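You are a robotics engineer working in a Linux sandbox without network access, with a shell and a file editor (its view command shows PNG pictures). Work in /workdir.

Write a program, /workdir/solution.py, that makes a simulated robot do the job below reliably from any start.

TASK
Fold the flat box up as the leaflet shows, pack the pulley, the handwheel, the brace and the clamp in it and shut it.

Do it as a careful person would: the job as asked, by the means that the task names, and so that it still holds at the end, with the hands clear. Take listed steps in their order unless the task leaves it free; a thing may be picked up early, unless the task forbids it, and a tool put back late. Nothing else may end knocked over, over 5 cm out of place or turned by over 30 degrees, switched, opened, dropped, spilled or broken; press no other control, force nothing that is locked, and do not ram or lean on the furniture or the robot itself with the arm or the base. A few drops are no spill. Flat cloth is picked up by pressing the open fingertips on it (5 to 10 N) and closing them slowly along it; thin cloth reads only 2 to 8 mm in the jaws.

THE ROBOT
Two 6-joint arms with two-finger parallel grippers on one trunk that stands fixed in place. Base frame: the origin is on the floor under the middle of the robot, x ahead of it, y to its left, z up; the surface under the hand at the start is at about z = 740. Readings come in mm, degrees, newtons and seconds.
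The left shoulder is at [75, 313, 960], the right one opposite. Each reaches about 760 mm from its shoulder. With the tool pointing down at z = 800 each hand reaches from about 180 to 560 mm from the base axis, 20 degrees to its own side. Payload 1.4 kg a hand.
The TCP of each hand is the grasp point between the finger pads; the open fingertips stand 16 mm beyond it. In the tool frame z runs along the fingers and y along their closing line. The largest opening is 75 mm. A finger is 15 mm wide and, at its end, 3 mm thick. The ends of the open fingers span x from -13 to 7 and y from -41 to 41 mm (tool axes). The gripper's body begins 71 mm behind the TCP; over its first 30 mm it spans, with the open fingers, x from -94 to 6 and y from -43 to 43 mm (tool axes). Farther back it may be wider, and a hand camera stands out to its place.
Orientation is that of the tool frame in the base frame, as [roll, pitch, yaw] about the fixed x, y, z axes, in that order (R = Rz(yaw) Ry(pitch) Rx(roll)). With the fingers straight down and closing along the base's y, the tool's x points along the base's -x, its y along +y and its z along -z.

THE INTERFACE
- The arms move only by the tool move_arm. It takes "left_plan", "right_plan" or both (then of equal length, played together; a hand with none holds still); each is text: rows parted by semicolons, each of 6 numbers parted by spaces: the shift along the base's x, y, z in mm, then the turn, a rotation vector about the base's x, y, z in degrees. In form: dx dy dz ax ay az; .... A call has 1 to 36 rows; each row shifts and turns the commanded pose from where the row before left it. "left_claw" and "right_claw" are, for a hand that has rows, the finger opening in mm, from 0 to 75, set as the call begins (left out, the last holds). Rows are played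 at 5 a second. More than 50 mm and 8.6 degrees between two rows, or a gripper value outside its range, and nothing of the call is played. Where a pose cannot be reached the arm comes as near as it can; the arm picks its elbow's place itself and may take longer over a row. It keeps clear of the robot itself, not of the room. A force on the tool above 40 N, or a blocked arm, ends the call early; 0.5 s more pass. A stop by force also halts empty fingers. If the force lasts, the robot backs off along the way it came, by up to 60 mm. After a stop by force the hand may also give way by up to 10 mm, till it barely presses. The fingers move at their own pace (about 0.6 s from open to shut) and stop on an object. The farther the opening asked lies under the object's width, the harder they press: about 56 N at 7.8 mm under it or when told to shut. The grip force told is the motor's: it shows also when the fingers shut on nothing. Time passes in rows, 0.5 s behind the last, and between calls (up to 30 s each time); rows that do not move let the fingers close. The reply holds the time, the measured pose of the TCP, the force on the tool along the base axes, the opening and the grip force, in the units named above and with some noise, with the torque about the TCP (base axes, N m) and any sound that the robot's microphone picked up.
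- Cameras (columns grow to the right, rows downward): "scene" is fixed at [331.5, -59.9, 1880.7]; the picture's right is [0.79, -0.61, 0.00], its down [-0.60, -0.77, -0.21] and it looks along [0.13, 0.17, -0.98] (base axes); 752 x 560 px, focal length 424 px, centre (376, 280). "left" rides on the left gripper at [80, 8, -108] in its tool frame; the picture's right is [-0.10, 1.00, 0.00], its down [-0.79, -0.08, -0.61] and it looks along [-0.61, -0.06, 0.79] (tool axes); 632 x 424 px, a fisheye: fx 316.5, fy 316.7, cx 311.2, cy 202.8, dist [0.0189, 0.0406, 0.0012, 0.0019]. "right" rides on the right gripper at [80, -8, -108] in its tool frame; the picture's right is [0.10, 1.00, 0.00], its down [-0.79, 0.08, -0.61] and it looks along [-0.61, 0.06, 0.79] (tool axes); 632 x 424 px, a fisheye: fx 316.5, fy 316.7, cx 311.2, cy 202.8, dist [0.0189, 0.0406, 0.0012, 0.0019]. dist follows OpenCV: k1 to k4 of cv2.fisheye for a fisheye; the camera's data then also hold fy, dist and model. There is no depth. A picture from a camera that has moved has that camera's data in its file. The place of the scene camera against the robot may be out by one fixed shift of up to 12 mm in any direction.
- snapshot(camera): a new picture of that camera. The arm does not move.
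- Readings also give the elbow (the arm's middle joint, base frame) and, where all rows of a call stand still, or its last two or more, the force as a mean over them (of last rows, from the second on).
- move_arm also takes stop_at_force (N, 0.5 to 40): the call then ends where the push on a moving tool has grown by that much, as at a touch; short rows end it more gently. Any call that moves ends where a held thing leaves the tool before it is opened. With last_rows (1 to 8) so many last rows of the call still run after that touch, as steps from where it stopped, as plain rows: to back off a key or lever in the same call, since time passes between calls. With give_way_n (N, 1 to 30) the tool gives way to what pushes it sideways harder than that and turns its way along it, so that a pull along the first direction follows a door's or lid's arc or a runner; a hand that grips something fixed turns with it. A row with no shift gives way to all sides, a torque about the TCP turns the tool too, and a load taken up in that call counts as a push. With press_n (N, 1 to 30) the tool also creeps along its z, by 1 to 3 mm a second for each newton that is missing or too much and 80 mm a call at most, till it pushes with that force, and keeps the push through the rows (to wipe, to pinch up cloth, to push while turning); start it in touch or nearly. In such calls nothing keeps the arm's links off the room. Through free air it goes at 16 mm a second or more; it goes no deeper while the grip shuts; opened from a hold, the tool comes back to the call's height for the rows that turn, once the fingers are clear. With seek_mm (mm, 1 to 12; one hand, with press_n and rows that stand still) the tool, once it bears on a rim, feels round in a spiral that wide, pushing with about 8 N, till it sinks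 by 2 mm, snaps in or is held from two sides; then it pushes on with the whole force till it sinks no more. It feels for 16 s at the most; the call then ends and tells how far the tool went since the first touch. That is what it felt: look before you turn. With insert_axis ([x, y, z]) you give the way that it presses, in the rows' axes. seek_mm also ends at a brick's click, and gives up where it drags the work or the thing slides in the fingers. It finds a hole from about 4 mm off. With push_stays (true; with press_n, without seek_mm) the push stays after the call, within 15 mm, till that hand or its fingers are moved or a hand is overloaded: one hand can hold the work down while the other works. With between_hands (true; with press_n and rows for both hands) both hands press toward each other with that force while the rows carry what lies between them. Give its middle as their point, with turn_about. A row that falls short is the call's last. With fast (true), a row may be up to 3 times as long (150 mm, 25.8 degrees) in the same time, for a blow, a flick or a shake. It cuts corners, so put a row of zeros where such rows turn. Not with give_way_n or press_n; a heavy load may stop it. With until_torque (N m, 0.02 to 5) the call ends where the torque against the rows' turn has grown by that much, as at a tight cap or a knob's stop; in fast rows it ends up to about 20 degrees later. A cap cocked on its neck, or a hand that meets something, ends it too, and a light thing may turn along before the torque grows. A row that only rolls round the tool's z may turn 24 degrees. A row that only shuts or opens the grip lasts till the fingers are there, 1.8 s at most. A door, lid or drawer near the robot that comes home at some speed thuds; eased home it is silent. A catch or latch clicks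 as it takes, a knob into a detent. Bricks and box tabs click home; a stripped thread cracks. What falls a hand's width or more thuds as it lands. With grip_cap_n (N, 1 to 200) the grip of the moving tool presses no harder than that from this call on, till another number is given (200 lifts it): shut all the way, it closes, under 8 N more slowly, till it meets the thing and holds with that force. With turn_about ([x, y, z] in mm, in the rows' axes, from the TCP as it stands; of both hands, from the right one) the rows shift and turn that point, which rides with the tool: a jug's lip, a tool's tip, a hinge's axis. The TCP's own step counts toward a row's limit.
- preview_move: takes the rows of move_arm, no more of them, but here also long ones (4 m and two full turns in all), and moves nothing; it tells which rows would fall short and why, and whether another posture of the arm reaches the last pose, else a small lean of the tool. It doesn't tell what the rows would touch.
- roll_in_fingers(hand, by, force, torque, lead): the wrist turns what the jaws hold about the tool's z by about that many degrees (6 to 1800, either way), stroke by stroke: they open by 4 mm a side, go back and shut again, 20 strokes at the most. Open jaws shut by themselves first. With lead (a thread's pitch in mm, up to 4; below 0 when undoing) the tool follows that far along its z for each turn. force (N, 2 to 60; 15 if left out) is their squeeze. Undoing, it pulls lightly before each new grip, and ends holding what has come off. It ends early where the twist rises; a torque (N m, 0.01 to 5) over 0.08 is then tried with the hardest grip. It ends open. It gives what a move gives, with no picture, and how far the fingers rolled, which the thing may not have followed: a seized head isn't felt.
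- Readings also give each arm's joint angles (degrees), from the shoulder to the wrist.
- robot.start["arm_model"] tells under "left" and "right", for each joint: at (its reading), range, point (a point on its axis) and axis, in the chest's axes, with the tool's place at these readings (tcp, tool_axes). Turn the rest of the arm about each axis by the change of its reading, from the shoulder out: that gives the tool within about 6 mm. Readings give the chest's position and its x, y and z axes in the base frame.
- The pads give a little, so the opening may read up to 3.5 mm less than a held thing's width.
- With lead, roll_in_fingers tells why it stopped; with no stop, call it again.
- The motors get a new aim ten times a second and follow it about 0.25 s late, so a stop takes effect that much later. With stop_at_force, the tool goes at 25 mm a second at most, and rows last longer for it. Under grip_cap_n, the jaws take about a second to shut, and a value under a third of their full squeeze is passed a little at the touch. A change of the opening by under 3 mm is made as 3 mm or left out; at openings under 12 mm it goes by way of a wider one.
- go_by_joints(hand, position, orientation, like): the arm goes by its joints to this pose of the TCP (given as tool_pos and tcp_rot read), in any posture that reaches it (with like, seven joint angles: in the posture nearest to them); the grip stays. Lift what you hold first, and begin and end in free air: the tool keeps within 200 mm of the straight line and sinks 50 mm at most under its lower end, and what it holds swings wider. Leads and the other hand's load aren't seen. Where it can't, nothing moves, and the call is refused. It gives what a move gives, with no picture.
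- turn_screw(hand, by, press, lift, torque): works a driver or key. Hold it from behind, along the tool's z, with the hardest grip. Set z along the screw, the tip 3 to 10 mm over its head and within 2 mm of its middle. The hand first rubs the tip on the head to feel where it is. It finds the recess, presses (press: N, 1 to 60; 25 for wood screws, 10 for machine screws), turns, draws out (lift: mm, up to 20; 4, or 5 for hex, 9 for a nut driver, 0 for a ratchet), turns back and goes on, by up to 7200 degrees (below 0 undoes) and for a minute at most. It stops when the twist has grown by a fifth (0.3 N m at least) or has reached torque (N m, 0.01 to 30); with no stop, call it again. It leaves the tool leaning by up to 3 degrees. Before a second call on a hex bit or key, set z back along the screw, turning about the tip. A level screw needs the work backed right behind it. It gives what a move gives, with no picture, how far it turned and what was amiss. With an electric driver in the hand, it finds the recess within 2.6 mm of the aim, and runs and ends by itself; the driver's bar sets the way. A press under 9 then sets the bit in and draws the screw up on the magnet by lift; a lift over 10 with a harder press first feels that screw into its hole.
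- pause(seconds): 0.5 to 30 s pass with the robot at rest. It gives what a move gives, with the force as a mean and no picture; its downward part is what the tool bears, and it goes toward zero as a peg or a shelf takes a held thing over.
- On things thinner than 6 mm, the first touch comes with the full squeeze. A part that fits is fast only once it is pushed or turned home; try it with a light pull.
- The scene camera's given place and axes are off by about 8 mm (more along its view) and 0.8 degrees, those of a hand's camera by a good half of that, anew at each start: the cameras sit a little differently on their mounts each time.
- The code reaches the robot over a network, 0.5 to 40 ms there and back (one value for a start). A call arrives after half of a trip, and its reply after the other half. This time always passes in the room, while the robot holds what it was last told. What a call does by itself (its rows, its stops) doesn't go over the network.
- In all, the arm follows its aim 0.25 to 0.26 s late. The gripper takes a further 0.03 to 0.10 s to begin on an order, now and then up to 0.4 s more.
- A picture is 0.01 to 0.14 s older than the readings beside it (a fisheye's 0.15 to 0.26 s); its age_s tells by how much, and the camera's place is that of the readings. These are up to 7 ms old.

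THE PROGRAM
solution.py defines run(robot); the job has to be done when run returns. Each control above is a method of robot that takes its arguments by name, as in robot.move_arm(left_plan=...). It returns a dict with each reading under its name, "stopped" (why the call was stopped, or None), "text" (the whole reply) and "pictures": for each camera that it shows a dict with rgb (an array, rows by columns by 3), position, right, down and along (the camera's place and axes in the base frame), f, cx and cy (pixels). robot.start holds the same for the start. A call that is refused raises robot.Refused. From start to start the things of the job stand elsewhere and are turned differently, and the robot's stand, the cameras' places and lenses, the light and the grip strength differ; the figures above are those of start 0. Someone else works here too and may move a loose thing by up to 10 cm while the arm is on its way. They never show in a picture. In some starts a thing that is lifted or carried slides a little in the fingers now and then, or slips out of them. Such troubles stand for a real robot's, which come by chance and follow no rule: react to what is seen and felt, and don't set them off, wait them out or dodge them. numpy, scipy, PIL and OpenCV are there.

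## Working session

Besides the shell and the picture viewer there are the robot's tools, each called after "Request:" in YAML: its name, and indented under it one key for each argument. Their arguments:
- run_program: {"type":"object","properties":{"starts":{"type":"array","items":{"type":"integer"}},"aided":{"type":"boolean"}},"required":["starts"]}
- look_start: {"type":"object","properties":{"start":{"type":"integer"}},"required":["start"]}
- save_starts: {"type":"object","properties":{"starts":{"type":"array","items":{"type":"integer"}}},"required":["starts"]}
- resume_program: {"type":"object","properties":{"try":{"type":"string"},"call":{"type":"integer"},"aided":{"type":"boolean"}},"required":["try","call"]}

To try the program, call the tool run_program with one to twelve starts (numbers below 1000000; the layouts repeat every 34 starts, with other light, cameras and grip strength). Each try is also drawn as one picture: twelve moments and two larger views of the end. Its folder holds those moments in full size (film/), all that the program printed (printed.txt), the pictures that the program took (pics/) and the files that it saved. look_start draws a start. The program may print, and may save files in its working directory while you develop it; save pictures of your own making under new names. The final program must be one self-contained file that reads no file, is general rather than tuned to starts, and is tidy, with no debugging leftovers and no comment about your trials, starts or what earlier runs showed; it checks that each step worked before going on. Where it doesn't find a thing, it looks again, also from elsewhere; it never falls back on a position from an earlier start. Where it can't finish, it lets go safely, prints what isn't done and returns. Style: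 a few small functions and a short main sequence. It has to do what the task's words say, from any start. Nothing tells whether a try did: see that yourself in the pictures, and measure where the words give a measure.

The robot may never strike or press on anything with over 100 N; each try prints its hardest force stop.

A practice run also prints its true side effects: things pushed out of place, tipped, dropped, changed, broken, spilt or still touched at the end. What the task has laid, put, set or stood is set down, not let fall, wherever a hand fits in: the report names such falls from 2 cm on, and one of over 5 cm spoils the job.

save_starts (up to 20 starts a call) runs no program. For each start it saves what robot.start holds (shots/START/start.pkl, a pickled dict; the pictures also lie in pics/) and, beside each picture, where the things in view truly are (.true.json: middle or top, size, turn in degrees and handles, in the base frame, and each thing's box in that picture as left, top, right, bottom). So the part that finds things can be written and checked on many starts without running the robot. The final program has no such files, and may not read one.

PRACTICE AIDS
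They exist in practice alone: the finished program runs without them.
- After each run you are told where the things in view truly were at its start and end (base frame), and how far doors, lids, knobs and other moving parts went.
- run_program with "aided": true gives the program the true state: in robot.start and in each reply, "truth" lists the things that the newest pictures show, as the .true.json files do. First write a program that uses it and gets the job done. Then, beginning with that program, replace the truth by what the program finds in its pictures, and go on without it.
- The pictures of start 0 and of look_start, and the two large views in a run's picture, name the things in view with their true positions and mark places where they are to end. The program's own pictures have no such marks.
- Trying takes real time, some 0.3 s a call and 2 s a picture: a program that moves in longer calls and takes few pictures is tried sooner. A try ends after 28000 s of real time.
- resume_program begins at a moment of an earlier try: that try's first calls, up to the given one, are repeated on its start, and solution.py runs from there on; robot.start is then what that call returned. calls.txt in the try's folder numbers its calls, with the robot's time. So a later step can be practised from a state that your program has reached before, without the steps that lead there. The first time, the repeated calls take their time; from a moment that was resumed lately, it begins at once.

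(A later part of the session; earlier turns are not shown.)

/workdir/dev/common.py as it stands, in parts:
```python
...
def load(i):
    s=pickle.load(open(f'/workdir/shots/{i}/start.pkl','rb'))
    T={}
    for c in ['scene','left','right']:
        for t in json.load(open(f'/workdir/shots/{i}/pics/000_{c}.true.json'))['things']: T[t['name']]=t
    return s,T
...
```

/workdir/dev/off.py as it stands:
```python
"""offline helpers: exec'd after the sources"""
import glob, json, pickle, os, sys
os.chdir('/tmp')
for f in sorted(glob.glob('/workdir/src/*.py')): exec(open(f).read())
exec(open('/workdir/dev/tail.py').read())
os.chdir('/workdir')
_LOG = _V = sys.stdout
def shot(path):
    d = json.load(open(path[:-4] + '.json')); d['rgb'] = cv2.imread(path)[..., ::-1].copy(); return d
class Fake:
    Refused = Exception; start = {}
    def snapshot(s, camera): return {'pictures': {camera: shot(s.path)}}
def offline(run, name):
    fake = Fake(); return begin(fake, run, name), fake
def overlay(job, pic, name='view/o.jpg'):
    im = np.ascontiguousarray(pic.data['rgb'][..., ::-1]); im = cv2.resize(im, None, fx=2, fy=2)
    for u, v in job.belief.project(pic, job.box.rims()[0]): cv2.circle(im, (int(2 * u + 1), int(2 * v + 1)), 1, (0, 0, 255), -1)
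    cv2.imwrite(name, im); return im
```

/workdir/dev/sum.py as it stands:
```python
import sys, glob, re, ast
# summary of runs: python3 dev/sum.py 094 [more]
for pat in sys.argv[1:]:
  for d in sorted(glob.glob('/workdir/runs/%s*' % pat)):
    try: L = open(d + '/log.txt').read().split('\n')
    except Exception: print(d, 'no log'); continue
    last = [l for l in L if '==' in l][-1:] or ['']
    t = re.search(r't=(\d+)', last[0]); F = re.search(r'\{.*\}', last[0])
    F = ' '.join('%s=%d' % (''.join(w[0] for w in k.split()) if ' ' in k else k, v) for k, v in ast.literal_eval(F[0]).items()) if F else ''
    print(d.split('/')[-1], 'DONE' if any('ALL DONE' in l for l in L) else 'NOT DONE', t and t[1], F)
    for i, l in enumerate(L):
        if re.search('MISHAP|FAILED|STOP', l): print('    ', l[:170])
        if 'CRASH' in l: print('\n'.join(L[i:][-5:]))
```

```bash
cd /workdir; python3 dev/sum.py 118 | cut -c1-170; awk '/== raise lid/{f=1} f' runs/118_start358/moves.txt | cut -c1-200 | head -30; python3 - <<'E'
import pickle
for s in (358,324,222):
  d,now,b,n,T,sh=pickle.load(open('/workdir/runs/118_start%d/cp_raise_lid.pkl'%s,'rb'))
  print([v for v in d['places'].values()], d['edge'], {k:v.round() for k,v in d['parts'].items()})
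E
```

```text
118_start222 DONE 1326 front=89 rim=89 inner=90 back=88 lid=95 flap=85 ns=90 fs=90 nw=90 fw=91 nfe=90 ffe=90 nbe=89 fbe=89
118_start314 DONE 1264 front=89 rim=90 inner=89 back=88 lid=95 flap=85 ns=90 fs=90 nw=90 fw=90 nfe=90 ffe=90 nbe=90 fbe=90
118_start315 DONE 1247 front=89 rim=91 inner=88 back=88 lid=94 flap=85 ns=90 fs=90 nw=90 fw=91 nfe=90 ffe=90 nbe=89 fbe=89
     264 roll_front STOP stopped in row 1 (left hand): the held thing left the tool; the comman 
     447 MISHAP pack clamp the clamp is not in the fingers  [ 361. -162. -180.]
118_start316 DONE 1193 front=89 rim=90 inner=89 back=88 lid=95 flap=85 ns=90 fs=90 nw=90 fw=91 nfe=90 ffe=90 nbe=90 fbe=90
     267 roll_front STOP stopped in row 3 (left hand): the held thing left the tool; the comman 
118_start324 NOT DONE 1502 front=90 rim=88 inner=91 back=64 lid=61 flap=74 ns=89 fs=89 nw=86 fw=86 nfe=90 ffe=90 nbe=104 fbe=104
     323 roll_front STOP stopped in row 3 (left hand): the held thing left the tool; the comman 
     569 tuck_in STOP stopped in row 8 (left hand): the force on the tool passed its limit a 
     569 MISHAP shut a hand has met something  [ 366. -191.  177.]
     575 hold_wall STOP  ['left hand out of reach, approached as far as the arm can: row 34 (row 34: joint 4 at its end (1 is at the shou']
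     576 hold_wall STOP  ["left hand out of reach, approached as far as the arm can: row 6 (row 6: the arm can't take that pose from this"]
     576 MISHAP shut the left hand does not get through  [ 307.  -217.6 -175.4]
     577 withdraw STOP  ['left hand out of reach, approached as far as the arm can: row 6 (row 6: joint 4 at its end (1 is at the should']
     600 lower_lid STOP stopped in row 26 (right hand): the force on the tool passed its limit 
     600 MISHAP shut a hand has met something  [ 367. -167. -177.]
     606 hold_wall STOP  ['left hand out of reach, approached as far as the arm can: row 34 (row 34: joint 4 at its end (1 is at the shou']
     607 hold_wall STOP  ["left hand out of reach, approached as far as the arm can: row 6 (row 6: the arm can't take that pose from this"]
     607 MISHAP shut the left hand does not get through  [ 339.2 -207.4 -174.3]
     608 withdraw STOP  ['left hand out of reach, approached as far as the arm can: row 6 (row 6: joint 4 at its end (1 is at the should']
     631 lower_lid STOP stopped in row 26 (right hand): the force on the tool passed its limit 
     631 MISHAP shut a hand has met something  [ 368. -168. -177.]
     631 FAILED a hand has met something
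118_start328 DONE 1282 front=89 rim=90 inner=89 back=88 lid=95 flap=85 ns=90 fs=90 nw=90 fw=91 nfe=90 ffe=90 nbe=89 fbe=89
     293 roll_front STOP stopped in row 2 (left hand): the held thing left the tool; the comman 
     295 roll_front STOP stopped in row 3 (left hand): the held thing left the tool; the comman 
118_start331 DONE 1157 front=89 rim=90 inner=89 back=88 lid=95 flap=85 ns=90 fs=90 nw=90 fw=90 nfe=90 ffe=90 nbe=90 fbe=90
118_start335 DONE 1368 front=89 rim=89 inner=90 back=88 lid=95 flap=85 ns=90 fs=90 nw=90 fw=90 nfe=90 ffe=90 nbe=90 fbe=90
118_start341 DONE 1256 front=89 rim=92 inner=87 back=88 lid=95 flap=85 ns=90 fs=90 nw=89 fw=90 nfe=90 ffe=90 nbe=89 fbe=89
118_start349 DONE 1227 front=89 rim=91 inner=88 back=88 lid=94 flap=86 ns=90 fs=90 nw=90 fw=90 nfe=90 ffe=90 nbe=90 fbe=90
118_start358 NOT DONE 914 front=89 rim=90 inner=89 back=38 lid=9 ns=90 fs=90 nfe=90 ffe=90 nbe=91 fbe=91
     276 roll_front STOP stopped in row 3 (left hand): the held thing left the tool; the comman 
     327 MISHAP fold wing far wing the box is not as expected  [ 444.4 -198.9  114.3]
     333 MISHAP fold wing far wing the box is not as expected  [ 444.4 -198.9  114.3]
     339 MISHAP fold wing far wing the box is not as expected  [ 444.4 -198.9  114.3]
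     345 MISHAP fold wing far wing the box is not as expected  [ 444.4 -198.9  114.3]
     351 MISHAP fold wing far wing the box is not as expected  [ 444.4 -198.9  114.3]
     351 FAILED the box is not as expected
118_start362 DONE 1348 front=89 rim=92 inner=88 back=88 lid=94 flap=86 ns=90 fs=90 nw=90 fw=91 nfe=90 ffe=90 nbe=90 fbe=90
     321 roll_front STOP stopped in row 3 (left hand): the held thing left the tool; the comman 
316 == raise lid t=809 [ 364. -189. -179.] {'front': 89, 'rim': 91, 'inner': 88, 'back': 43, 'lid': 10, 'near side': 90, 'far side': 90, 'near front ear': 90, 'far front ear': 90, 'near back ear': 91,
317 carry r [121 299 186] F [ 0  0 -1] w 74.5 g 0   
317 choose carry l [11, [[25, -81], [0, -1], 1, -39]] 3
318 hold_wall l [ 25 -92  80] F [ 0  0 -1] w 55.6 g 0   
320 look left 1.00/0.5 [ 362.1 -194.2  180.3] err [-2.2 -5.  -0.6] 
321 hold_wall l [ 25 -83  18] F [-1  3 -1] w 55.6 g 0   
322 hold_wall l [ 24 -83  18] F [ 1 -3 -2] w 8.8 g 53   {'inner': 89}
323 carry l [-145  -41   30] F [-3  4 -1] w 8.8 g 53   
324 let_wall_go l [ 27 -82  24] F [ -7  -3 -10] w 8.8 g 53   
325 let_wall_go l [ 27 -82  77] F [ 0 -1  1] w 39.5 g 0   {'rim': 90}
327 look left 0.54/3 [ 442.2 -212.   113.8] err [ -2.2 -13.1  -0.4] 
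327 MISHAP fold wing far wing the box is not as expected  [ 444.4 -198.9  114.3]
328 withdraw l [ 56 -85 135] F [2 1 1] w 59.8 g 0   
329 withdraw l [ 733 -114  184] F [ 0 -1  1] w 59.8 g 0   {'back': 38}
330 search scene 1.09
330 look scene 0.58/None [ 441.8 -203.9  113.5] err [-2.2 -4.9 -0.5] {'back': (43, 38)}
330 choose hold_wall l [[25, -81], [0, -1], 1, -39] 7
331 hold_wall l [ 27 -92  79] F [-5 -2  1] w 55.6 g 0   
333 look left 0.51/3 [ 441.8 -203.9  113.5] err [-2.5 -5.1 -0.7] {'back': (43, 38)}
333 MISHAP fold wing far wing the box is not as expected  [ 444.4 -198.9  114.3]
334 withdraw l [ 53 -95 139] F [1 0 1] w 74.5 g 0   
335 withdraw l [ 723 -105  186] F [ 1 -4  1] w 74.5 g 0   
336 search scene 1.09
336 look scene 0.60/None [ 441.6 -204.   113.6] err [-2.4 -5.  -0.4] {'back': (43, 38)}
336 choose hold_wall l [[25, -81], [0, -1], 1, -39] 8
337 hold_wall l [ 24 -91  80] F [-4 -2  0] w 55.6 g 0   
339 look left 0.52/3 [ 441.6 -204.   113.6] err [-2.8 -5.1 -0.7] {'back': (43, 38)}
339 MISHAP fold wing far wing the box is not as expected  [ 444.4 -198.9  114.3]
340 withdraw l [ 50 -93 140] F [2 2 1] w 74.5 g 0   
341 withdraw l [ 722 -105  185] F [-1  2 -1] w 74.5 g 0   
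[array([ 345, -292,  180]), array([ 416, -292,  180]), array([ 365, -328,  180]), array([ 360, -192,  180])] 244.0 {'pulley': array([372.,  58.]), 'handwheel': array([342., -13.]), 'brace': array([442.,  35.]), 'clamp': array([413., -46.])}
[array([ 345, -296,  180]), array([ 412, -296,  180]), array([ 365, -332,  180]), array([ 360, -196,  180])] 240.0 {'pulley': array([369.,  56.]), 'handwheel': array([338., -16.]), 'brace': array([438.,  34.]), 'clamp': array([410., -47.])}
[array([ 345, -296,  180]), array([ 412, -296,  180]), array([ 365, -332,  180]), array([ 360, -196,  180])] 240.0 {'pulley': array([369.,  56.]), 'handwheel': array([339., -16.]), 'brace': array([440.,  33.]), 'clamp': array([411., -47.])}
```

```bash
cd /workdir; awk '/== check packing/{f=1} f' runs/118_start324/moves.txt | cut -c1-220 | head -120
```

```text
546 == check packing t=1272 [ 364. -192. -180.] {'front': 89, 'rim': 90, 'inner': 89, 'back': 37, 'lid': 10, 'flap': 58, 'near side': 89, 'far side': 89, 'near wing': 90, 'far wing': 92, 'near front ear': 90, 'far front 
547 shut l [ 117 -697  184] F [ 1  2 -1] w 74.9 g 0   
548 look_at_lid r [121 109 240] F [-1  0  0] w 74.6 g 0   
550 look right 0.99/0.5 [ 360.5 -198.1  180.1] err [-3.5 -6.1  0.1] {'near wing': (94, 90)}
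550 gape 133.3 46.8
550 choose plane r [[0, 0], [0, 1], -1, 30] 14
551 lower_lid l [   0 -131   75] F [ 0  0 -1] w 0.0 g 36   
553 look left 0.94/0.5 [ 359.7 -196.8  180.1] err [-4.  -4.8 -0.4] {'near wing': (93, 90)}
554 lower_lid l [ -1 -86  36] F [-3  2 -1] w 0.0 g 36   
555 lower_lid r [  2 312  95] F [0 0 0] w 74.6 g 0   
556 lower_lid r [-2 61 76] F [-2  0 -4] w 74.6 g 1   {'back': 90, 'lid': 48}
557 lower_lid r [-3 56 65] F [ 0 -1  0] w 74.9 g 0   {'lid': 61}
557 low  [ 364. -191. -180.]
558 lower_lid l [  -1 -135   34] F [ 2 -1  2] w 0.0 g 36   
559 tuck_in l [  -1 -134  134] F [-2  2  1] w 32.0 g 0   
561 look left 1.00/0.5 [ 358.  -196.7  179.7] err [-5.8 -5.7 -1. ] {'near wing': (93, 90)}
562 tuck_in r [-2 54 64] F [ 1  0 -3] w 74.6 g 0   
562 brace  [ 361.6 -189.  -179.5]
562 choose plane l [[0, 0], [0, 1], -1, 30] 22
563 tuck_in l [  0 -72  92] F [ 1 -2  0] w 32.0 g 0   {'lid': 74}
563 take  [ 361. -189. -180.]
564 tuck_in l [  2 -68  86] F [1 0 0] w 32.0 g 1   {'lid': 76, 'flap': 71}
564 tuck_in r [ 1 54 63] F [ 1 -1  0] w 74.6 g 1   {'lid': 76, 'flap': 71}
564 die  [ 361. -190. -180.]
565 tuck_in l [  1 -56  86] F [-1  7 -3] w 32.2 g 2   {'back': 86, 'lid': 79, 'flap': 95, 'near back ear': 89, 'far back ear': 89}
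565 tuck_in r [ 1 55 61] F [ 0 -5 -1] w 74.9 g 1   {'back': 86, 'lid': 79, 'flap': 95, 'near back ear': 89, 'far back ear': 89}
565 die  [ 362. -190.  180.]
566 tuck_in l [  0 -40  87] F [ 1  2 -2] w 32.5 g 2   {'lid': 76, 'flap': 129}
566 tuck_in r [ 1 55 61] F [ 2 -6 -2] w 74.9 g 2   {'lid': 76, 'flap': 129}
566 die  [ 363. -189.  179.]
567 tuck_in l [ -1 -49  69] F [ 0  2 -1] w 32.2 g 2   {'lid': 82, 'flap': 132}
567 tuck  [ 361. -184.  178.]
568 tuck_in l [ -4 -40  89] F [ -6   9 -22] w 38.0 g 32   {'lid': 92, 'flap': 113}
568 out  [ 364. -187.  177.]
569 tuck_in l [ -6 -34  92] F [ -3   4 -14] w 37.2 g 27 stopped in row 8 (left hand): the force on the tool passed its limit a  {'flap': 116}
569 MISHAP shut a hand has met something  [ 366. -191.  177.]
570 withdraw r [ 28  79 114] F [0 1 2] w 74.6 g 0   {'near wing': 88}
571 withdraw l [ 19 -40 142] F [-1  2  2] w 57.2 g 0   {'back': 81, 'lid': 61, 'flap': 80, 'far wing': 89}
572 withdraw l [ 118 -705  174] F [ 0  0 -1] w 57.2 g 0   {'back': 62, 'lid': 58, 'flap': 74}
573 withdraw r [118 294 187] F [ 0 -1 -1] w 74.6 g 0   {'back': 52, 'lid': 56}
574 search scene 0.91
574 look scene 0.75/None [ 342.6 -175.3   -0.4] err [  -5.1   -5.3 -179.8] {'back': (91, 52), 'lid': (61, 56), 'flap': (58, 74), 'near wing': (93, 88), 'far wing': (92, 89)}
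574 choose carry l [11, [[0, -81], [0, -1], 1, 0]] -264
575 hold_wall l [-24   1  50] F [ -1  -1 -10] w 57.2 g 1  ['left hand out of reach, approached as far as the arm can: row 34 (row 34: joint 4 at its end (1 is at the shou'] {'back': 50, 'lid': 54}
576 hold_wall l [-48 -21  28] F [ 1  0 -2] w 57.2 g 0  ["left hand out of reach, approached as far as the arm can: row 6 (row 6: the arm can't take that pose from this"] {'back': 41, 'lid': 65}
576 MISHAP shut the left hand does not get through  [ 307.  -217.6 -175.4]
577 withdraw l [-48 -19  49] F [ 1 -1 -1] w 74.9 g 0  ['left hand out of reach, approached as far as the arm can: row 6 (row 6: joint 4 at its end (1 is at the should'] {'back': 44, 'lid': 55}
578 withdraw l [-98 677 224] F [-2 -2 -2] w 74.9 g 0   
579 withdraw l [-98 677 186] F [ 0  0 -1] w 74.9 g 0   
580 search scene 0.89
580 look scene 0.64/None [ 302.9 -221.3  184.3] err [-4.2 -3.7 -0.2] {'back': (91, 44), 'lid': (61, 55), 'flap': (58, 75), 'near wing': (93, 88), 'far wing': (92, 89)}
580 choose carry l [11, [[25, -81], [0, -1], 1, 0]] 3
581 hold_wall l [ 25 -91  80] F [-1 -1  0] w 55.9 g 0   
583 look left 0.56/None [ 303.1 -222.   184.3] err [-3.8 -4.3 -0.3] {'back': (92, 44), 'lid': (60, 55), 'flap': (59, 75), 'near wing': (94, 88), 'far wing': (92, 89)}
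584 hold_wall l [ 23 -80  18] F [-2  6 -1] w 55.9 g 0   
585 hold_wall l [ 24 -81  16] F [ 2 -3  0] w 8.6 g 53   
586 carry l [ -40 -106   32] F [-1  4  0] w 8.6 g 53   
587 let_wall_go l [ 25 -82  18] F [-3  4  0] w 8.6 g 54   
588 let_wall_go l [ 24 -80  78] F [ 1 -3  1] w 39.5 g 0   
590 look left 0.61/None [ 357.6 -195.7  179.7] err [-3.2 -6.7 -0.9] {'back': (91, 44), 'lid': (61, 54), 'flap': (67, 74), 'near wing': (93, 88), 'far wing': (92, 89)}
591 shut l [ 109 -695  187] F [2 2 0] w 39.5 g 0   
592 look_at_lid r [120 110 241] F [ 2  0 -1] w 74.6 g 0   
594 look right 0.99/0.5 [ 357.  -195.1  179.8] err [-4.  -6.1 -1.2] {'flap': (67, 74), 'near wing': (93, 88), 'far wing': (92, 89)}
594 gape 82.4 97.5
594 choose plane r [[0, 0], [0, 1], -1, 10] 9
595 lower_lid l [  -1 -131   76] F [-1 -1 -1] w 0.0 g 41   
597 look left 0.80/None [ 356.  -194.5  180. ] err [-4.7 -5.5 -0.6] {'near wing': (93, 88), 'far wing': (92, 89)}
598 lower_lid l [  0 -86  37] F [-1  1 -2] w 0.0 g 40   
599 lower_lid r [  1 200 141] F [0 0 0] w 74.6 g 0   
600 lower_lid r [-7 50 99] F [ 1 -5 -6] w 74.4 g 0 stopped in row 26 (right hand): the force on the tool passed its limit  {'back': 63, 'lid': 61, 'far wing': 87, 'near back ear': 100, 'far back ear': 100}
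600 MISHAP shut a hand has met something  [ 367. -167. -177.]
601 withdraw r [  7  85 142] F [0 0 1] w 74.6 g 0   {'back': 53, 'lid': 56}
602 withdraw l [   0 -130   81] F [ 3 -2  1] w 20.0 g 0   {'near back ear': 91}
603 withdraw l [ 105 -690  189] F [2 0 0] w 20.0 g 0   {'far back ear': 91}
604 withdraw r [117 301 181] F [-1  2  0] w 74.6 g 0   
605 search scene 1.0
605 look scene 0.63/None [ 361.2 -214.7   -0.4] err [ -7.1 -33.  178.2] {'back': (43, 53), 'near wing': (93, 87), 'far back ear': (87, 91), 'far wing': (92, 87)}
605 choose carry l [11, [[0, -81], [0, -1], 1, 0]] -393
606 hold_wall l [-38  48  48] F [ -4  -1 -12] w 56.4 g 2  ['left hand out of reach, approached as far as the arm can: row 34 (row 34: joint 4 at its end (1 is at the shou'] 
607 hold_wall l [-72  15  22] F [ 1 -3 -2] w 55.9 g 0  ["left hand out of reach, approached as far as the arm can: row 6 (row 6: the arm can't take that pose from this"] {'back': 32, 'lid': 78}
607 MISHAP shut the left hand does not get through  [ 339.2 -207.4 -174.3]
608 withdraw l [-73  22  41] F [-1  2  0] w 74.9 g 0  ['left hand out of reach, approached as far as the arm can: row 6 (row 6: joint 4 at its end (1 is at the should'] {'back': 45, 'lid': 58}
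609 withdraw l [-99 707 227] F [ 0  0 -2] w 74.9 g 0   {'lid': 55}
610 withdraw l [-117  713  186] F [0 1 0] w 74.9 g 0   
611 search scene 1.05
611 look scene 0.91/0.5 [ 334.4 -209.9  185.1] err [-4.7 -2.3 -0.7] {'near wing': (93, 87), 'far back ear': (87, 91), 'far wing': (92, 87)}
611 choose carry l [11, [[50, -81], [0, -1], 1, 0]] 12
612 hold_wall l [ 50 -89  80] F [ 0  1 -2] w 55.9 g 0   
614 look left 0.98/0.5 [ 334.  -210.3  185.2] err [-5.1 -2.6 -0.4] {'near wing': (93, 87), 'far back ear': (88, 91), 'far wing': (92, 87)}
615 hold_wall l [ 50 -81  16] F [-3  5 -1] w 55.9 g 0   
616 hold_wall l [ 50 -81  15] F [0 2 0] w 8.6 g 53   {'inner': 91}
617 carry l [ 17 -99  31] F [-3  4  2] w 8.6 g 53   
618 let_wall_go l [ 51 -83  17] F [ 0 -1 -1] w 8.6 g 53   
619 let_wall_go l [ 51 -81  77] F [ 3 -4  0] w 39.5 g 0   {'rim': 88}
621 look left 0.94/0.5 [ 356.1 -195.5  179.6] err [-5.5 -4.3 -0.7] {'near wing': (93, 87), 'far back ear': (88, 91), 'far wing': (92, 87)}
622 shut l [ 114 -696  184] F [ 2  2 -1] w 39.5 g 0   
623 look_at_lid r [109 155 238] F [ 1  0 -1] w 74.6 g 0   
625 look right 1.00/0.5 [ 357.3 -196.3  180.1] err [-4.7 -5.3  0.1] {'near wing': (93, 87), 'far back ear': (88, 91), 'far wing': (92, 87)}
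625 gape 80.8 98.69999999999999
625 choose plane r [[0, 0], [0, 1], -1, 10] 10
626 lower_lid l [   1 -132   74] F [ 0  0 -1] w 0.0 g 41   
628 look left 0.82/0.5 [ 356.2 -195.9  180.1] err [-5.5 -4.6 -0.2] {'near wing': (93, 87), 'far back ear': (88, 91), 'far wing': (92, 87)}
629 lower_lid l [ -1 -87  35] F [ 2 -1  1] w 0.0 g 41   
630 lower_lid r [  0 195 136] F [-2  3  0] w 74.6 g 0   
631 lower_lid r [ -8  47 100] F [ 1 -4 -7] w 74.4 g 0 stopped in row 26 (right hand): the force on the tool passed its limit  {'back': 64, 'lid': 61, 'near wing': 86, 'near back ear': 104, 'far back ear': 104}
631 MISHAP shut a hand has met something  [ 368. -168. -177.]
631 FAILED a hand has met something
631 == failed t=1502 [ 368. -168. -177.] {'front': 90, 'rim': 88, 'inner': 91, 'back': 64, 'lid': 61, 'flap': 74, 'near side': 89, 'far side': 89, 'near wing': 86, 'far wing': 86, 'near front ear': 90, 'far front ear': 9
632 withdraw r [  5  83 144] F [0 1 2] w 74.6 g 0   {'back': 53, 'lid': 57}
633 withdraw l [   0 -130   79] F [ 2 -2  1] w 20.0 g 0   {'near back ear': 91}
634 withdraw l [ 104 -690  189] F [ 0  0 -1] w 20.0 g 0   {'far back ear': 91}
635 withdraw r [118 299 180] F [ 0  0 -1] w 74.6 g 0   
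```

View /workdir/runs/118_start358/film.png

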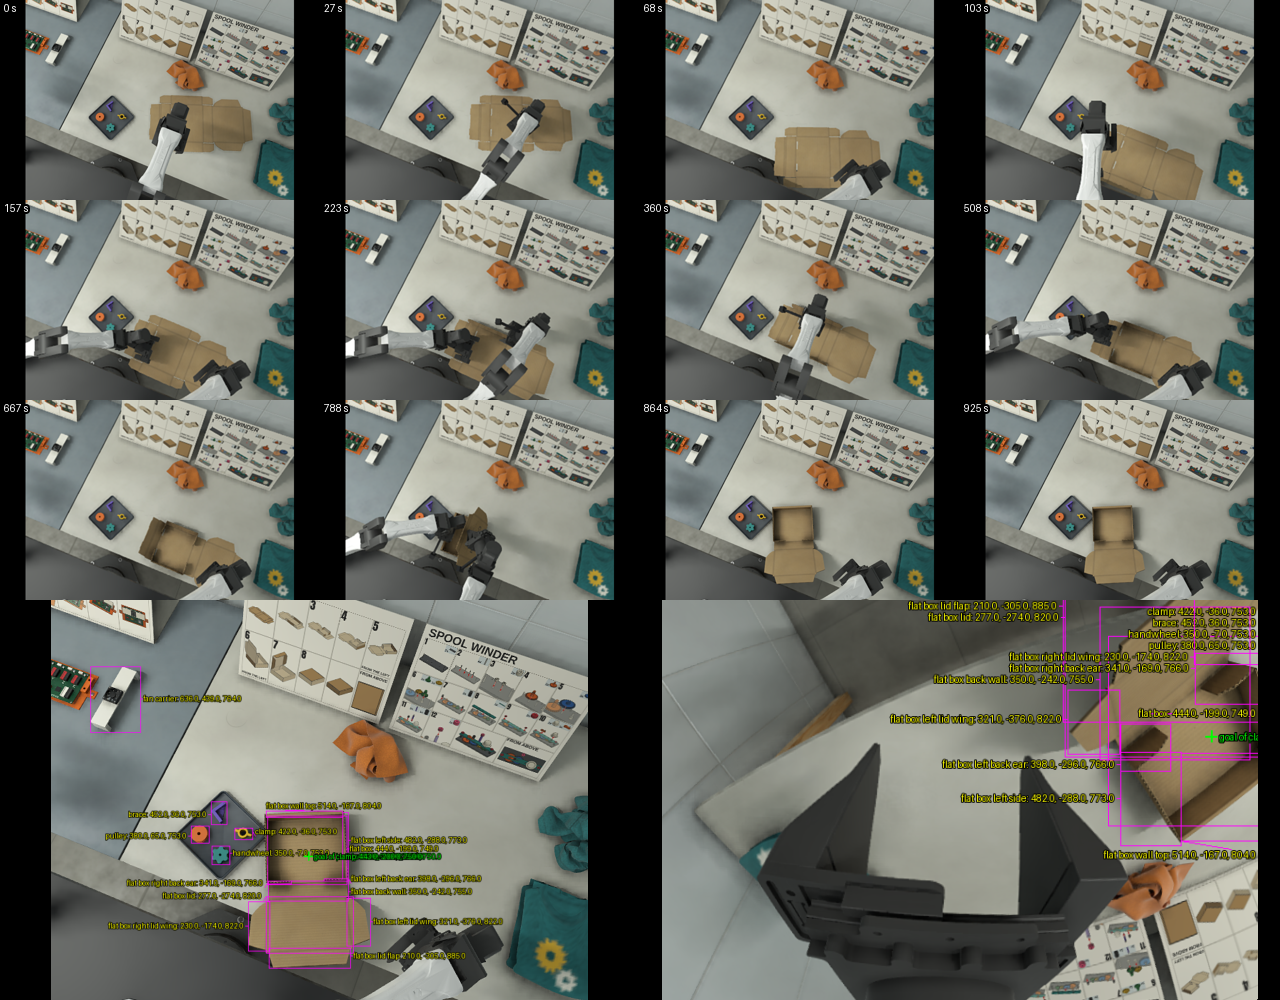

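```bash
cd /workdir; for d in runs/118_start{222,314,315,316,328,331,335,341,349,362} runs/117_start30[0-4]; do echo $d; grep -E "tuck_in l|choose plane l" $d/moves.txt | tail -9 | head -7| cut -d' ' -f3- | sed "s/'near back ear': [0-9]*//; s/'far back ear': [0-9]*//; s/'near wing': [0-9]*//; s/'far wing': [0-9]*//; s/[ ,]*}/}/" | cut -c1-110 | sed -n '1p;3,7p'; done
```

```text
runs/118_start222
plane l [[0, 0], [0, 1], -1, 30] 20
l [  3 -67  86] F [-1  2  0] w 32.1 g 1   {'lid': 76, 'flap': 73}
l [  2 -55  85] F [-1  5 -2] w 32.2 g 2   {'back': 86, 'lid': 78, 'flap': 97}
l [  1 -41  86] F [-2  9 -2] w 32.2 g 2   {'flap': 127}
l [  1 -50  66] F [ 2 -2  0] w 32.2 g 2   {'lid': 84}
l [  1 -64  69] F [ 1  0 -1] w 32.0 g 0   {'lid': 88, 'flap': 90}
runs/118_start314
plane l [[0, 0], [0, 1], -1, 10] 13
l [  3 -65  90] F [-3  4 -1] w 32.0 g 1   {'flap': 71}
l [  2 -53  89] F [-1  6 -2] w 32.3 g 1   {'back': 87, 'lid': 75, 'flap': 96}
l [  1 -38  90] F [-2  6 -2] w 32.3 g 2   {'back': 85, 'flap': 127}
l [  0 -47  69] F [ 2  1 -1] w 32.3 g 1   {'back': 88, 'lid': 80}
l [  2 -63  73] F [-3  6 -1] w 32.3 g 0   {'lid': 85, 'flap': 92}
runs/118_start315
plane l [[0, 0], [0, 1], -1, 20] 16
l [  2 -69  87] F [-1  2 -1] w 32.2 g 1   {'flap': 71}
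l [  1 -57  87] F [-2  6 -1] w 32.2 g 2   {'back': 86, 'lid': 77, 'flap': 97}
l [  1 -44  86] F [-3  8 -1] w 32.5 g 2   {'flap': 126}
l [  0 -52  66] F [ 1  2 -1] w 32.2 g 1   {'lid': 83, 'flap': 123}
l [  1 -67  70] F [-3  4  0] w 31.8 g 0   {'back': 89, 'lid': 85, 'flap': 93}
runs/118_start316
plane l [[0, 0], [0, 1], -1, 0] 19
l [  1 -65  91] F [ 0  2 -2] w 32.1 g 0   {'flap': 71}
l [  0 -54  91] F [-3  5 -1] w 32.1 g 1   {'back': 88, 'lid': 72, 'flap': 95}
l [ -1 -41  89] F [-3  6 -2] w 32.3 g 2   {'back': 86, 'flap': 122}
l [ -2 -51  67] F [3 1 0] w 32.3 g 2   {'back': 88, 'lid': 80, 'flap': 118}
l [  1 -63  73] F [-3  4 -1] w 31.7 g 0   {'lid': 82, 'flap': 94}
runs/118_start328
plane l [[0, 0], [0, 1], -1, 0] 10
l [  1 -67  88] F [-2  3  0] w 32.0 g 0   {'lid': 73, 'flap': 72}
l [  0 -55  88] F [-3  6 -2] w 32.0 g 2   {'back': 88, 'flap': 98}
l [  0 -42  88] F [-2  8 -2] w 32.4 g 2   {'back': 86, 'lid': 75, 'flap': 123}
l [ -1 -52  65] F [2 1 0] w 32.4 g 2   {'back': 88, 'lid': 82, 'flap': 120}
l [ -1 -64  70] F [-1  2  1] w 31.7 g 0   {'lid': 87, 'flap': 92}
runs/118_start331
plane l [[0, 0], [0, 1], -1, 0] 22
l [  0 -64  90] F [2 1 0] w 32.0 g 0   {'flap': 68}
l [  0 -53  89] F [-1  4 -3] w 32.2 g 1   {'flap': 94}
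l [  0 -40  88] F [-3  8 -2] w 32.2 g 2   {'back': 85, 'lid': 75, 'flap': 112}
l [ -2 -53  64] F [2 1 0] w 32.2 g 1   {'back': 87, 'lid': 84, 'flap': 101}
l [ -1 -63  72] F [-3  3 -1] w 32.0 g 0   {'flap': 91}
runs/118_start335
plane l [[0, 0], [0, 1], -1, 0] 17
l [ -1 -66  91] F [2 0 0] w 32.0 g 0   {'lid': 73, 'flap': 70}
l [  0 -55  90] F [-3  7 -1] w 32.2 g 2   {'back': 86, 'lid': 76, 'flap': 94}
l [  0 -44  88] F [-2  8 -1] w 32.4 g 1   {'flap': 120}
l [ -1 -55  64] F [ 1  2 -1] w 32.2 g 2   {'lid': 85, 'flap': 109}
l [ -1 -62  73] F [-3  3  0] w 32.0 g 0   {'flap': 91}
runs/118_start341
plane l [[0, 0], [0, 1], -1, 20] 25
l [  3 -67  88] F [-1  2  0] w 32.0 g 1   {'lid': 76, 'flap': 71}
l [  3 -55  87] F [ 1  3 -1] w 32.4 g 0   {'back': 86, 'lid': 78, 'flap': 98}
l [  1 -39  88] F [ 1  2 -2] w 32.4 g 3   {'lid': 75, 'flap': 131}
l [  0 -49  69] F [ 1  1 -2] w 32.4 g 2   {'lid': 82}
l [  2 -66  69] F [-1  4 -1] w 32.0 g 0   {'lid': 87, 'flap': 90}
runs/118_start349
plane l [[0, 0], [0, 1], -1, 20] 26
l [  3 -67  87] F [ 2 -1 -1] w 32.1 g 0   {'lid': 74, 'flap': 72}
l [  3 -54  88] F [-2  7 -2] w 32.1 g 1   {'back': 86, 'lid': 77, 'flap': 96}
l [  1 -41  87] F [-2  6 -1] w 32.3 g 2   {'flap': 125}
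l [  0 -49  67] F [ 1  3 -2] w 32.3 g 2   {'lid': 82}
l [  1 -64  70] F [ 0  1 -2] w 31.7 g 0   {'back': 88, 'lid': 86, 'flap': 92}
runs/118_start362
plane l [[0, 0], [0, 1], -1, 0] 14
l [  2 -66  89] F [ 2 -1  0] w 31.9 g 0   {'lid': 73, 'flap': 70}
l [  0 -55  89] F [-2  6 -1] w 32.3 g 1   {'back': 88, 'flap': 94}
l [ -2 -41  87] F [-3  8 -2] w 32.3 g 2   {'back': 85, 'lid': 75, 'flap': 121}
l [ -2 -52  65] F [ 2  0 -1] w 32.3 g 2   {'back': 88, 'lid': 82, 'flap': 116}
l [ -1 -63  69] F [-5  5  0] w 31.5 g 0   {'lid': 86, 'flap': 92}
runs/117_start300
plane l [[0, 0], [0, 1], -1, 0] 15
l [  1 -65  91] F [ 2  0 -1] w 32.2 g 0   {'lid': 72, 'flap': 70}
l [ -1 -53  90] F [ 1  3 -3] w 32.2 g 1   {'back': 87, 'lid': 74, 'flap': 92}
l [ -1 -41  89] F [ 3  3 -2] w 33.3 g 2   {'back': 85, 'flap': 116}
l [ -2 -52  67] F [-2  3 -2] w 33.3 g 1   {'lid': 83, 'flap': 105}
l [ -1 -63  73] F [-4  4 -1] w 31.9 g 0   {'back': 87, 'lid': 85, 'flap': 91}
runs/117_start301
plane l [[0, 0], [0, 1], -1, 0] 18
l [  2 -65  90] F [ 2  0 -1] w 32.0 g 1   {'flap': 71}
l [  1 -54  88] F [ 1  3 -1] w 32.3 g 1   {'back': 88, 'lid': 74, 'flap': 95}
l [  1 -40  88] F [ 2  5 -2] w 33.3 g 2   {'back': 85, 'lid': 76, 'flap': 120}
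l [  0 -54  65] F [ 2  2 -1] w 33.0 g 0   {'back': 87, 'lid': 85, 'flap': 106}
l [  0 -63  72] F [-2  3 -1] w 33.3 g 0   {'flap': 91}
runs/117_start302
plane l [[0, 0], [0, 1], -1, 0] 18
l [  1 -66  90] F [-1  1  0] w 32.1 g 1   {'lid': 72, 'flap': 73}
l [  0 -54  88] F [ 0  4 -3] w 32.1 g 1   {'back': 88, 'flap': 99}
l [ -1 -39  89] F [-1  6 -2] w 32.3 g 1   {'back': 86, 'flap': 128}
l [ -3 -49  68] F [ 2  1 -1] w 32.3 g 2   {'back': 88, 'lid': 80}
l [  0 -64  71] F [-2  4 -2] w 32.1 g 0   {'lid': 84, 'flap': 94}
runs/117_start303
plane l [[0, 0], [0, 1], -1, 0] 22
l [  1 -67  89] F [ 2  1 -1] w 31.9 g 0   {'flap': 70}
l [  0 -55  86] F [ 2  2 -1] w 32.3 g 1   {'back': 88, 'lid': 76, 'flap': 95}
l [  0 -42  85] F [-3  8 -2] w 32.3 g 2   {'back': 86, 'flap': 121}
l [ -1 -54  63] F [2 0 2] w 32.3 g 1   {'lid': 85, 'flap': 108}
l [ -1 -64  72] F [-4  4 -1] w 31.9 g 0   {'flap': 91}
runs/117_start304
plane l [[0, 0], [0, 1], -1, 0] 20
l [ -1 -65  92] F [4 1 0] w 32.2 g 1   {'flap': 73}
l [ -1 -52  90] F [-3  5 -2] w 32.2 g 1   {'back': 86, 'lid': 75, 'flap': 97}
l [ -2 -41  88] F [-3  7 -2] w 32.4 g 2   {'flap': 123}
l [ -4 -49  68] F [3 1 0] w 32.2 g 2   {'lid': 81}
l [ -1 -62  73] F [-2  3  0] w 32.0 g 0   {'back': 88, 'lid': 83, 'flap': 93}
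```

```bash
cd /workdir; python3 - <<'E'
import json,glob
f=glob.glob('/workdir/shots/18/**/*scene*.true.json',recursive=True)[0]
T=json.load(open(f)); T=T if isinstance(T,list) else T['things']
for t in T:
    if 'tray' in t['name'] or 'towel' in t['name']: print(t)
E
python3 dev/dry.py '[18]' '.' '[(0,0,0),(0,-14,0),(0,-28,0)]' 2>&1 | tail -30
```

```text
{'name': 'order tray', 'centre': [401.0, 12.0, 745.0], 'size': [170.0, 170.0, 11.0], 'yaw': -113.0, 'tilt': 0, 'foot_top_z': [740.0, 751.0], 'box': [215, 253, 302, 353]}
layout 18
    fold wing near wing [ 442 -216  113] bend/r 1body
```

```bash
cd /workdir; ls runs/118_start324/film; sed -n '566,571p' runs/118_start324/calls.txt | cut -c1-400; python3 - <<'E'
import pickle, numpy as np
np.set_printoptions(precision=1,suppress=True,linewidth=200)
for s,rng in ((324,range(562,571)),(222,range(545,556))):
  for l in pickle.load(open('/workdir/runs/118_start%d/log.pkl'%s,'rb')):
    if l[0] in rng and l[1]=='tuck_in' and l[2]=='left': print(l[0],l[3],l[4]-l[3],l[6])
E
```

```text
00_0s.png
01_37s.png
02_87s.png
03_153s.png
04_246s.png
05_396s.png
06_551s.png
07_734s.png
08_912s.png
09_1131s.png
10_1342s.png
11_1516s.png
566 1319.7 s move_arm
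567 1322.4 s move_arm
568 1324.7 s move_arm
569 1326.7 s move_arm
570 1329.0 s move_arm
571 1331.3 s move_arm
563 [ 54.4  35.   95.9  16.4 102.1  57.4] [-0.1 -0.2  0.1  0.1 -0.7 -0.1] [  0.3 -71.8  91.7]
564 [ 52.8  33.5 103.7   4.4  96.9  59.1] [ 0.2 -0.3  0.1 -1.7 -0.7  0.3] [  1.5 -67.5  86.2]
565 [ 53.5  34.7 102.6   3.   96.8  59.4] [ 0.3  0.  -0.4 -2.7 -1.7  1.2] [  1.1 -55.9  86.3]
566 [ 55.9  39.3  90.8  15.2 101.2  58.8] [ 0.3 -0.1 -0.1 -3.8 -2.1  1.2] [  0.2 -39.9  87.5]
567 [ 52.1  37.2 110.  -14.   92.1  61.8] [ 0.1 -0.1  0.3 -1.3 -1.   0.6] [ -0.7 -48.5  68.6]
568 [ 60.2  58.2  49.9  56.3 114.9  57.3] [-0.   1.5  1.2  2.9  1.7 -0.6] [ -4.4 -40.3  88.6]
569 [ 60.7  60.4  45.1  58.9 116.   57.9] [-0.1  4.5  1.9  2.6  1.3 -1.1] [ -6.  -33.9  91.8]
545 [ 51.9  37.4 110.4 -14.5  92.6  62.2] [ 0.1 -0.2 -0.3 -0.7 -1.1  0.5] [  0.6 -50.1  66. ]
546 [ 59.7  60.2  50.2  59.8 116.8  57.3] [ 0.1  0.  -0.1  0.  -0.2 -0.2] [  0.7 -64.1  68.8]
547 [ 60.2  64.8  45.3  62.9 118.6  57.4] [ 0.1  0.7  0.6 -0.7 -1.2 -0.1] [  0.8 -66.3  51.8]
550 [ 57.   44.4  69.8  50.2 113.8  54.9] [ 0.  -0.3 -0.2  0.3  0.  -0.1] [  0.  -93.1 111.5]
```

```bash
cd /workdir; for f in runs/11[3578]*/moves.txt; do grep -A1 -E "^[0-9]+ carry . \[ *-?[0-9]+ +-?[0-9]+ +[1-4][0-9]\]" $f | grep let_wall_go; done | sed -E 's/.*let_wall_go (.) \[ *-?[0-9]+ +-?[0-9]+ +(-?[0-9]+)\] F \[ *-?[0-9]+ +-?[0-9]+ +(-?[0-9]+)\].*/\1 z\2 F\3/' | sort | uniq -c | awk '{printf "%s:%s,%s,%s  ", $1,$2,$3,$4}'; echo; python3 dev/dry.py 'range(34)' '.' '[(0,0,0)]' 2>&1 | grep -B1 "^  "
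```

```text
1:l,z14,F-1  1:l,z15,F-1  1:l,z16,F-1  1:l,z16,F-2  1:l,z16,F-4  12:l,z17,F-1  3:l,z17,F-2  1:l,z17,F-4  1:l,z17,F-5  1:l,z17,F2  14:l,z18,F-1  5:l,z18,F-2  1:l,z18,F-3  1:l,z18,F-4  6:l,z18,F0  1:l,z18,F2  11:l,z19,F-1  9:l,z19,F-2  3:l,z19,F-3  6:l,z19,F0  3:l,z20,F-1  3:l,z20,F-2  1:l,z20,F-3  1:l,z20,F-6  1:l,z20,F0  2:l,z21,F-1  2:l,z21,F-2  1:l,z22,F-1  1:l,z22,F-11  1:l,z24,F-10  2:l,z25,F-9  1:r,z15,F0  1:r,z16,F-2  1:r,z16,F-6  1:r,z17,F-1  7:r,z17,F-2  10:r,z17,F-3  1:r,z17,F-4  1:r,z17,F-6  1:r,z17,F-8  1:r,z17,F0  10:r,z18,F-1  1:r,z18,F-10  12:r,z18,F-2  9:r,z18,F-3  4:r,z18,F-4  3:r,z18,F-7  1:r,z18,F-9  1:r,z18,F0  4:r,z19,F-1  11:r,z19,F-2  3:r,z19,F-3  4:r,z19,F-4  1:r,z19,F-6  1:r,z19,F-8  1:r,z19,F-9  1:r,z19,F2  1:r,z20,F-1  2:r,z20,F-2  
layout 18
    fold wing near wing [ 442 -216  113] bend/r 1body
```

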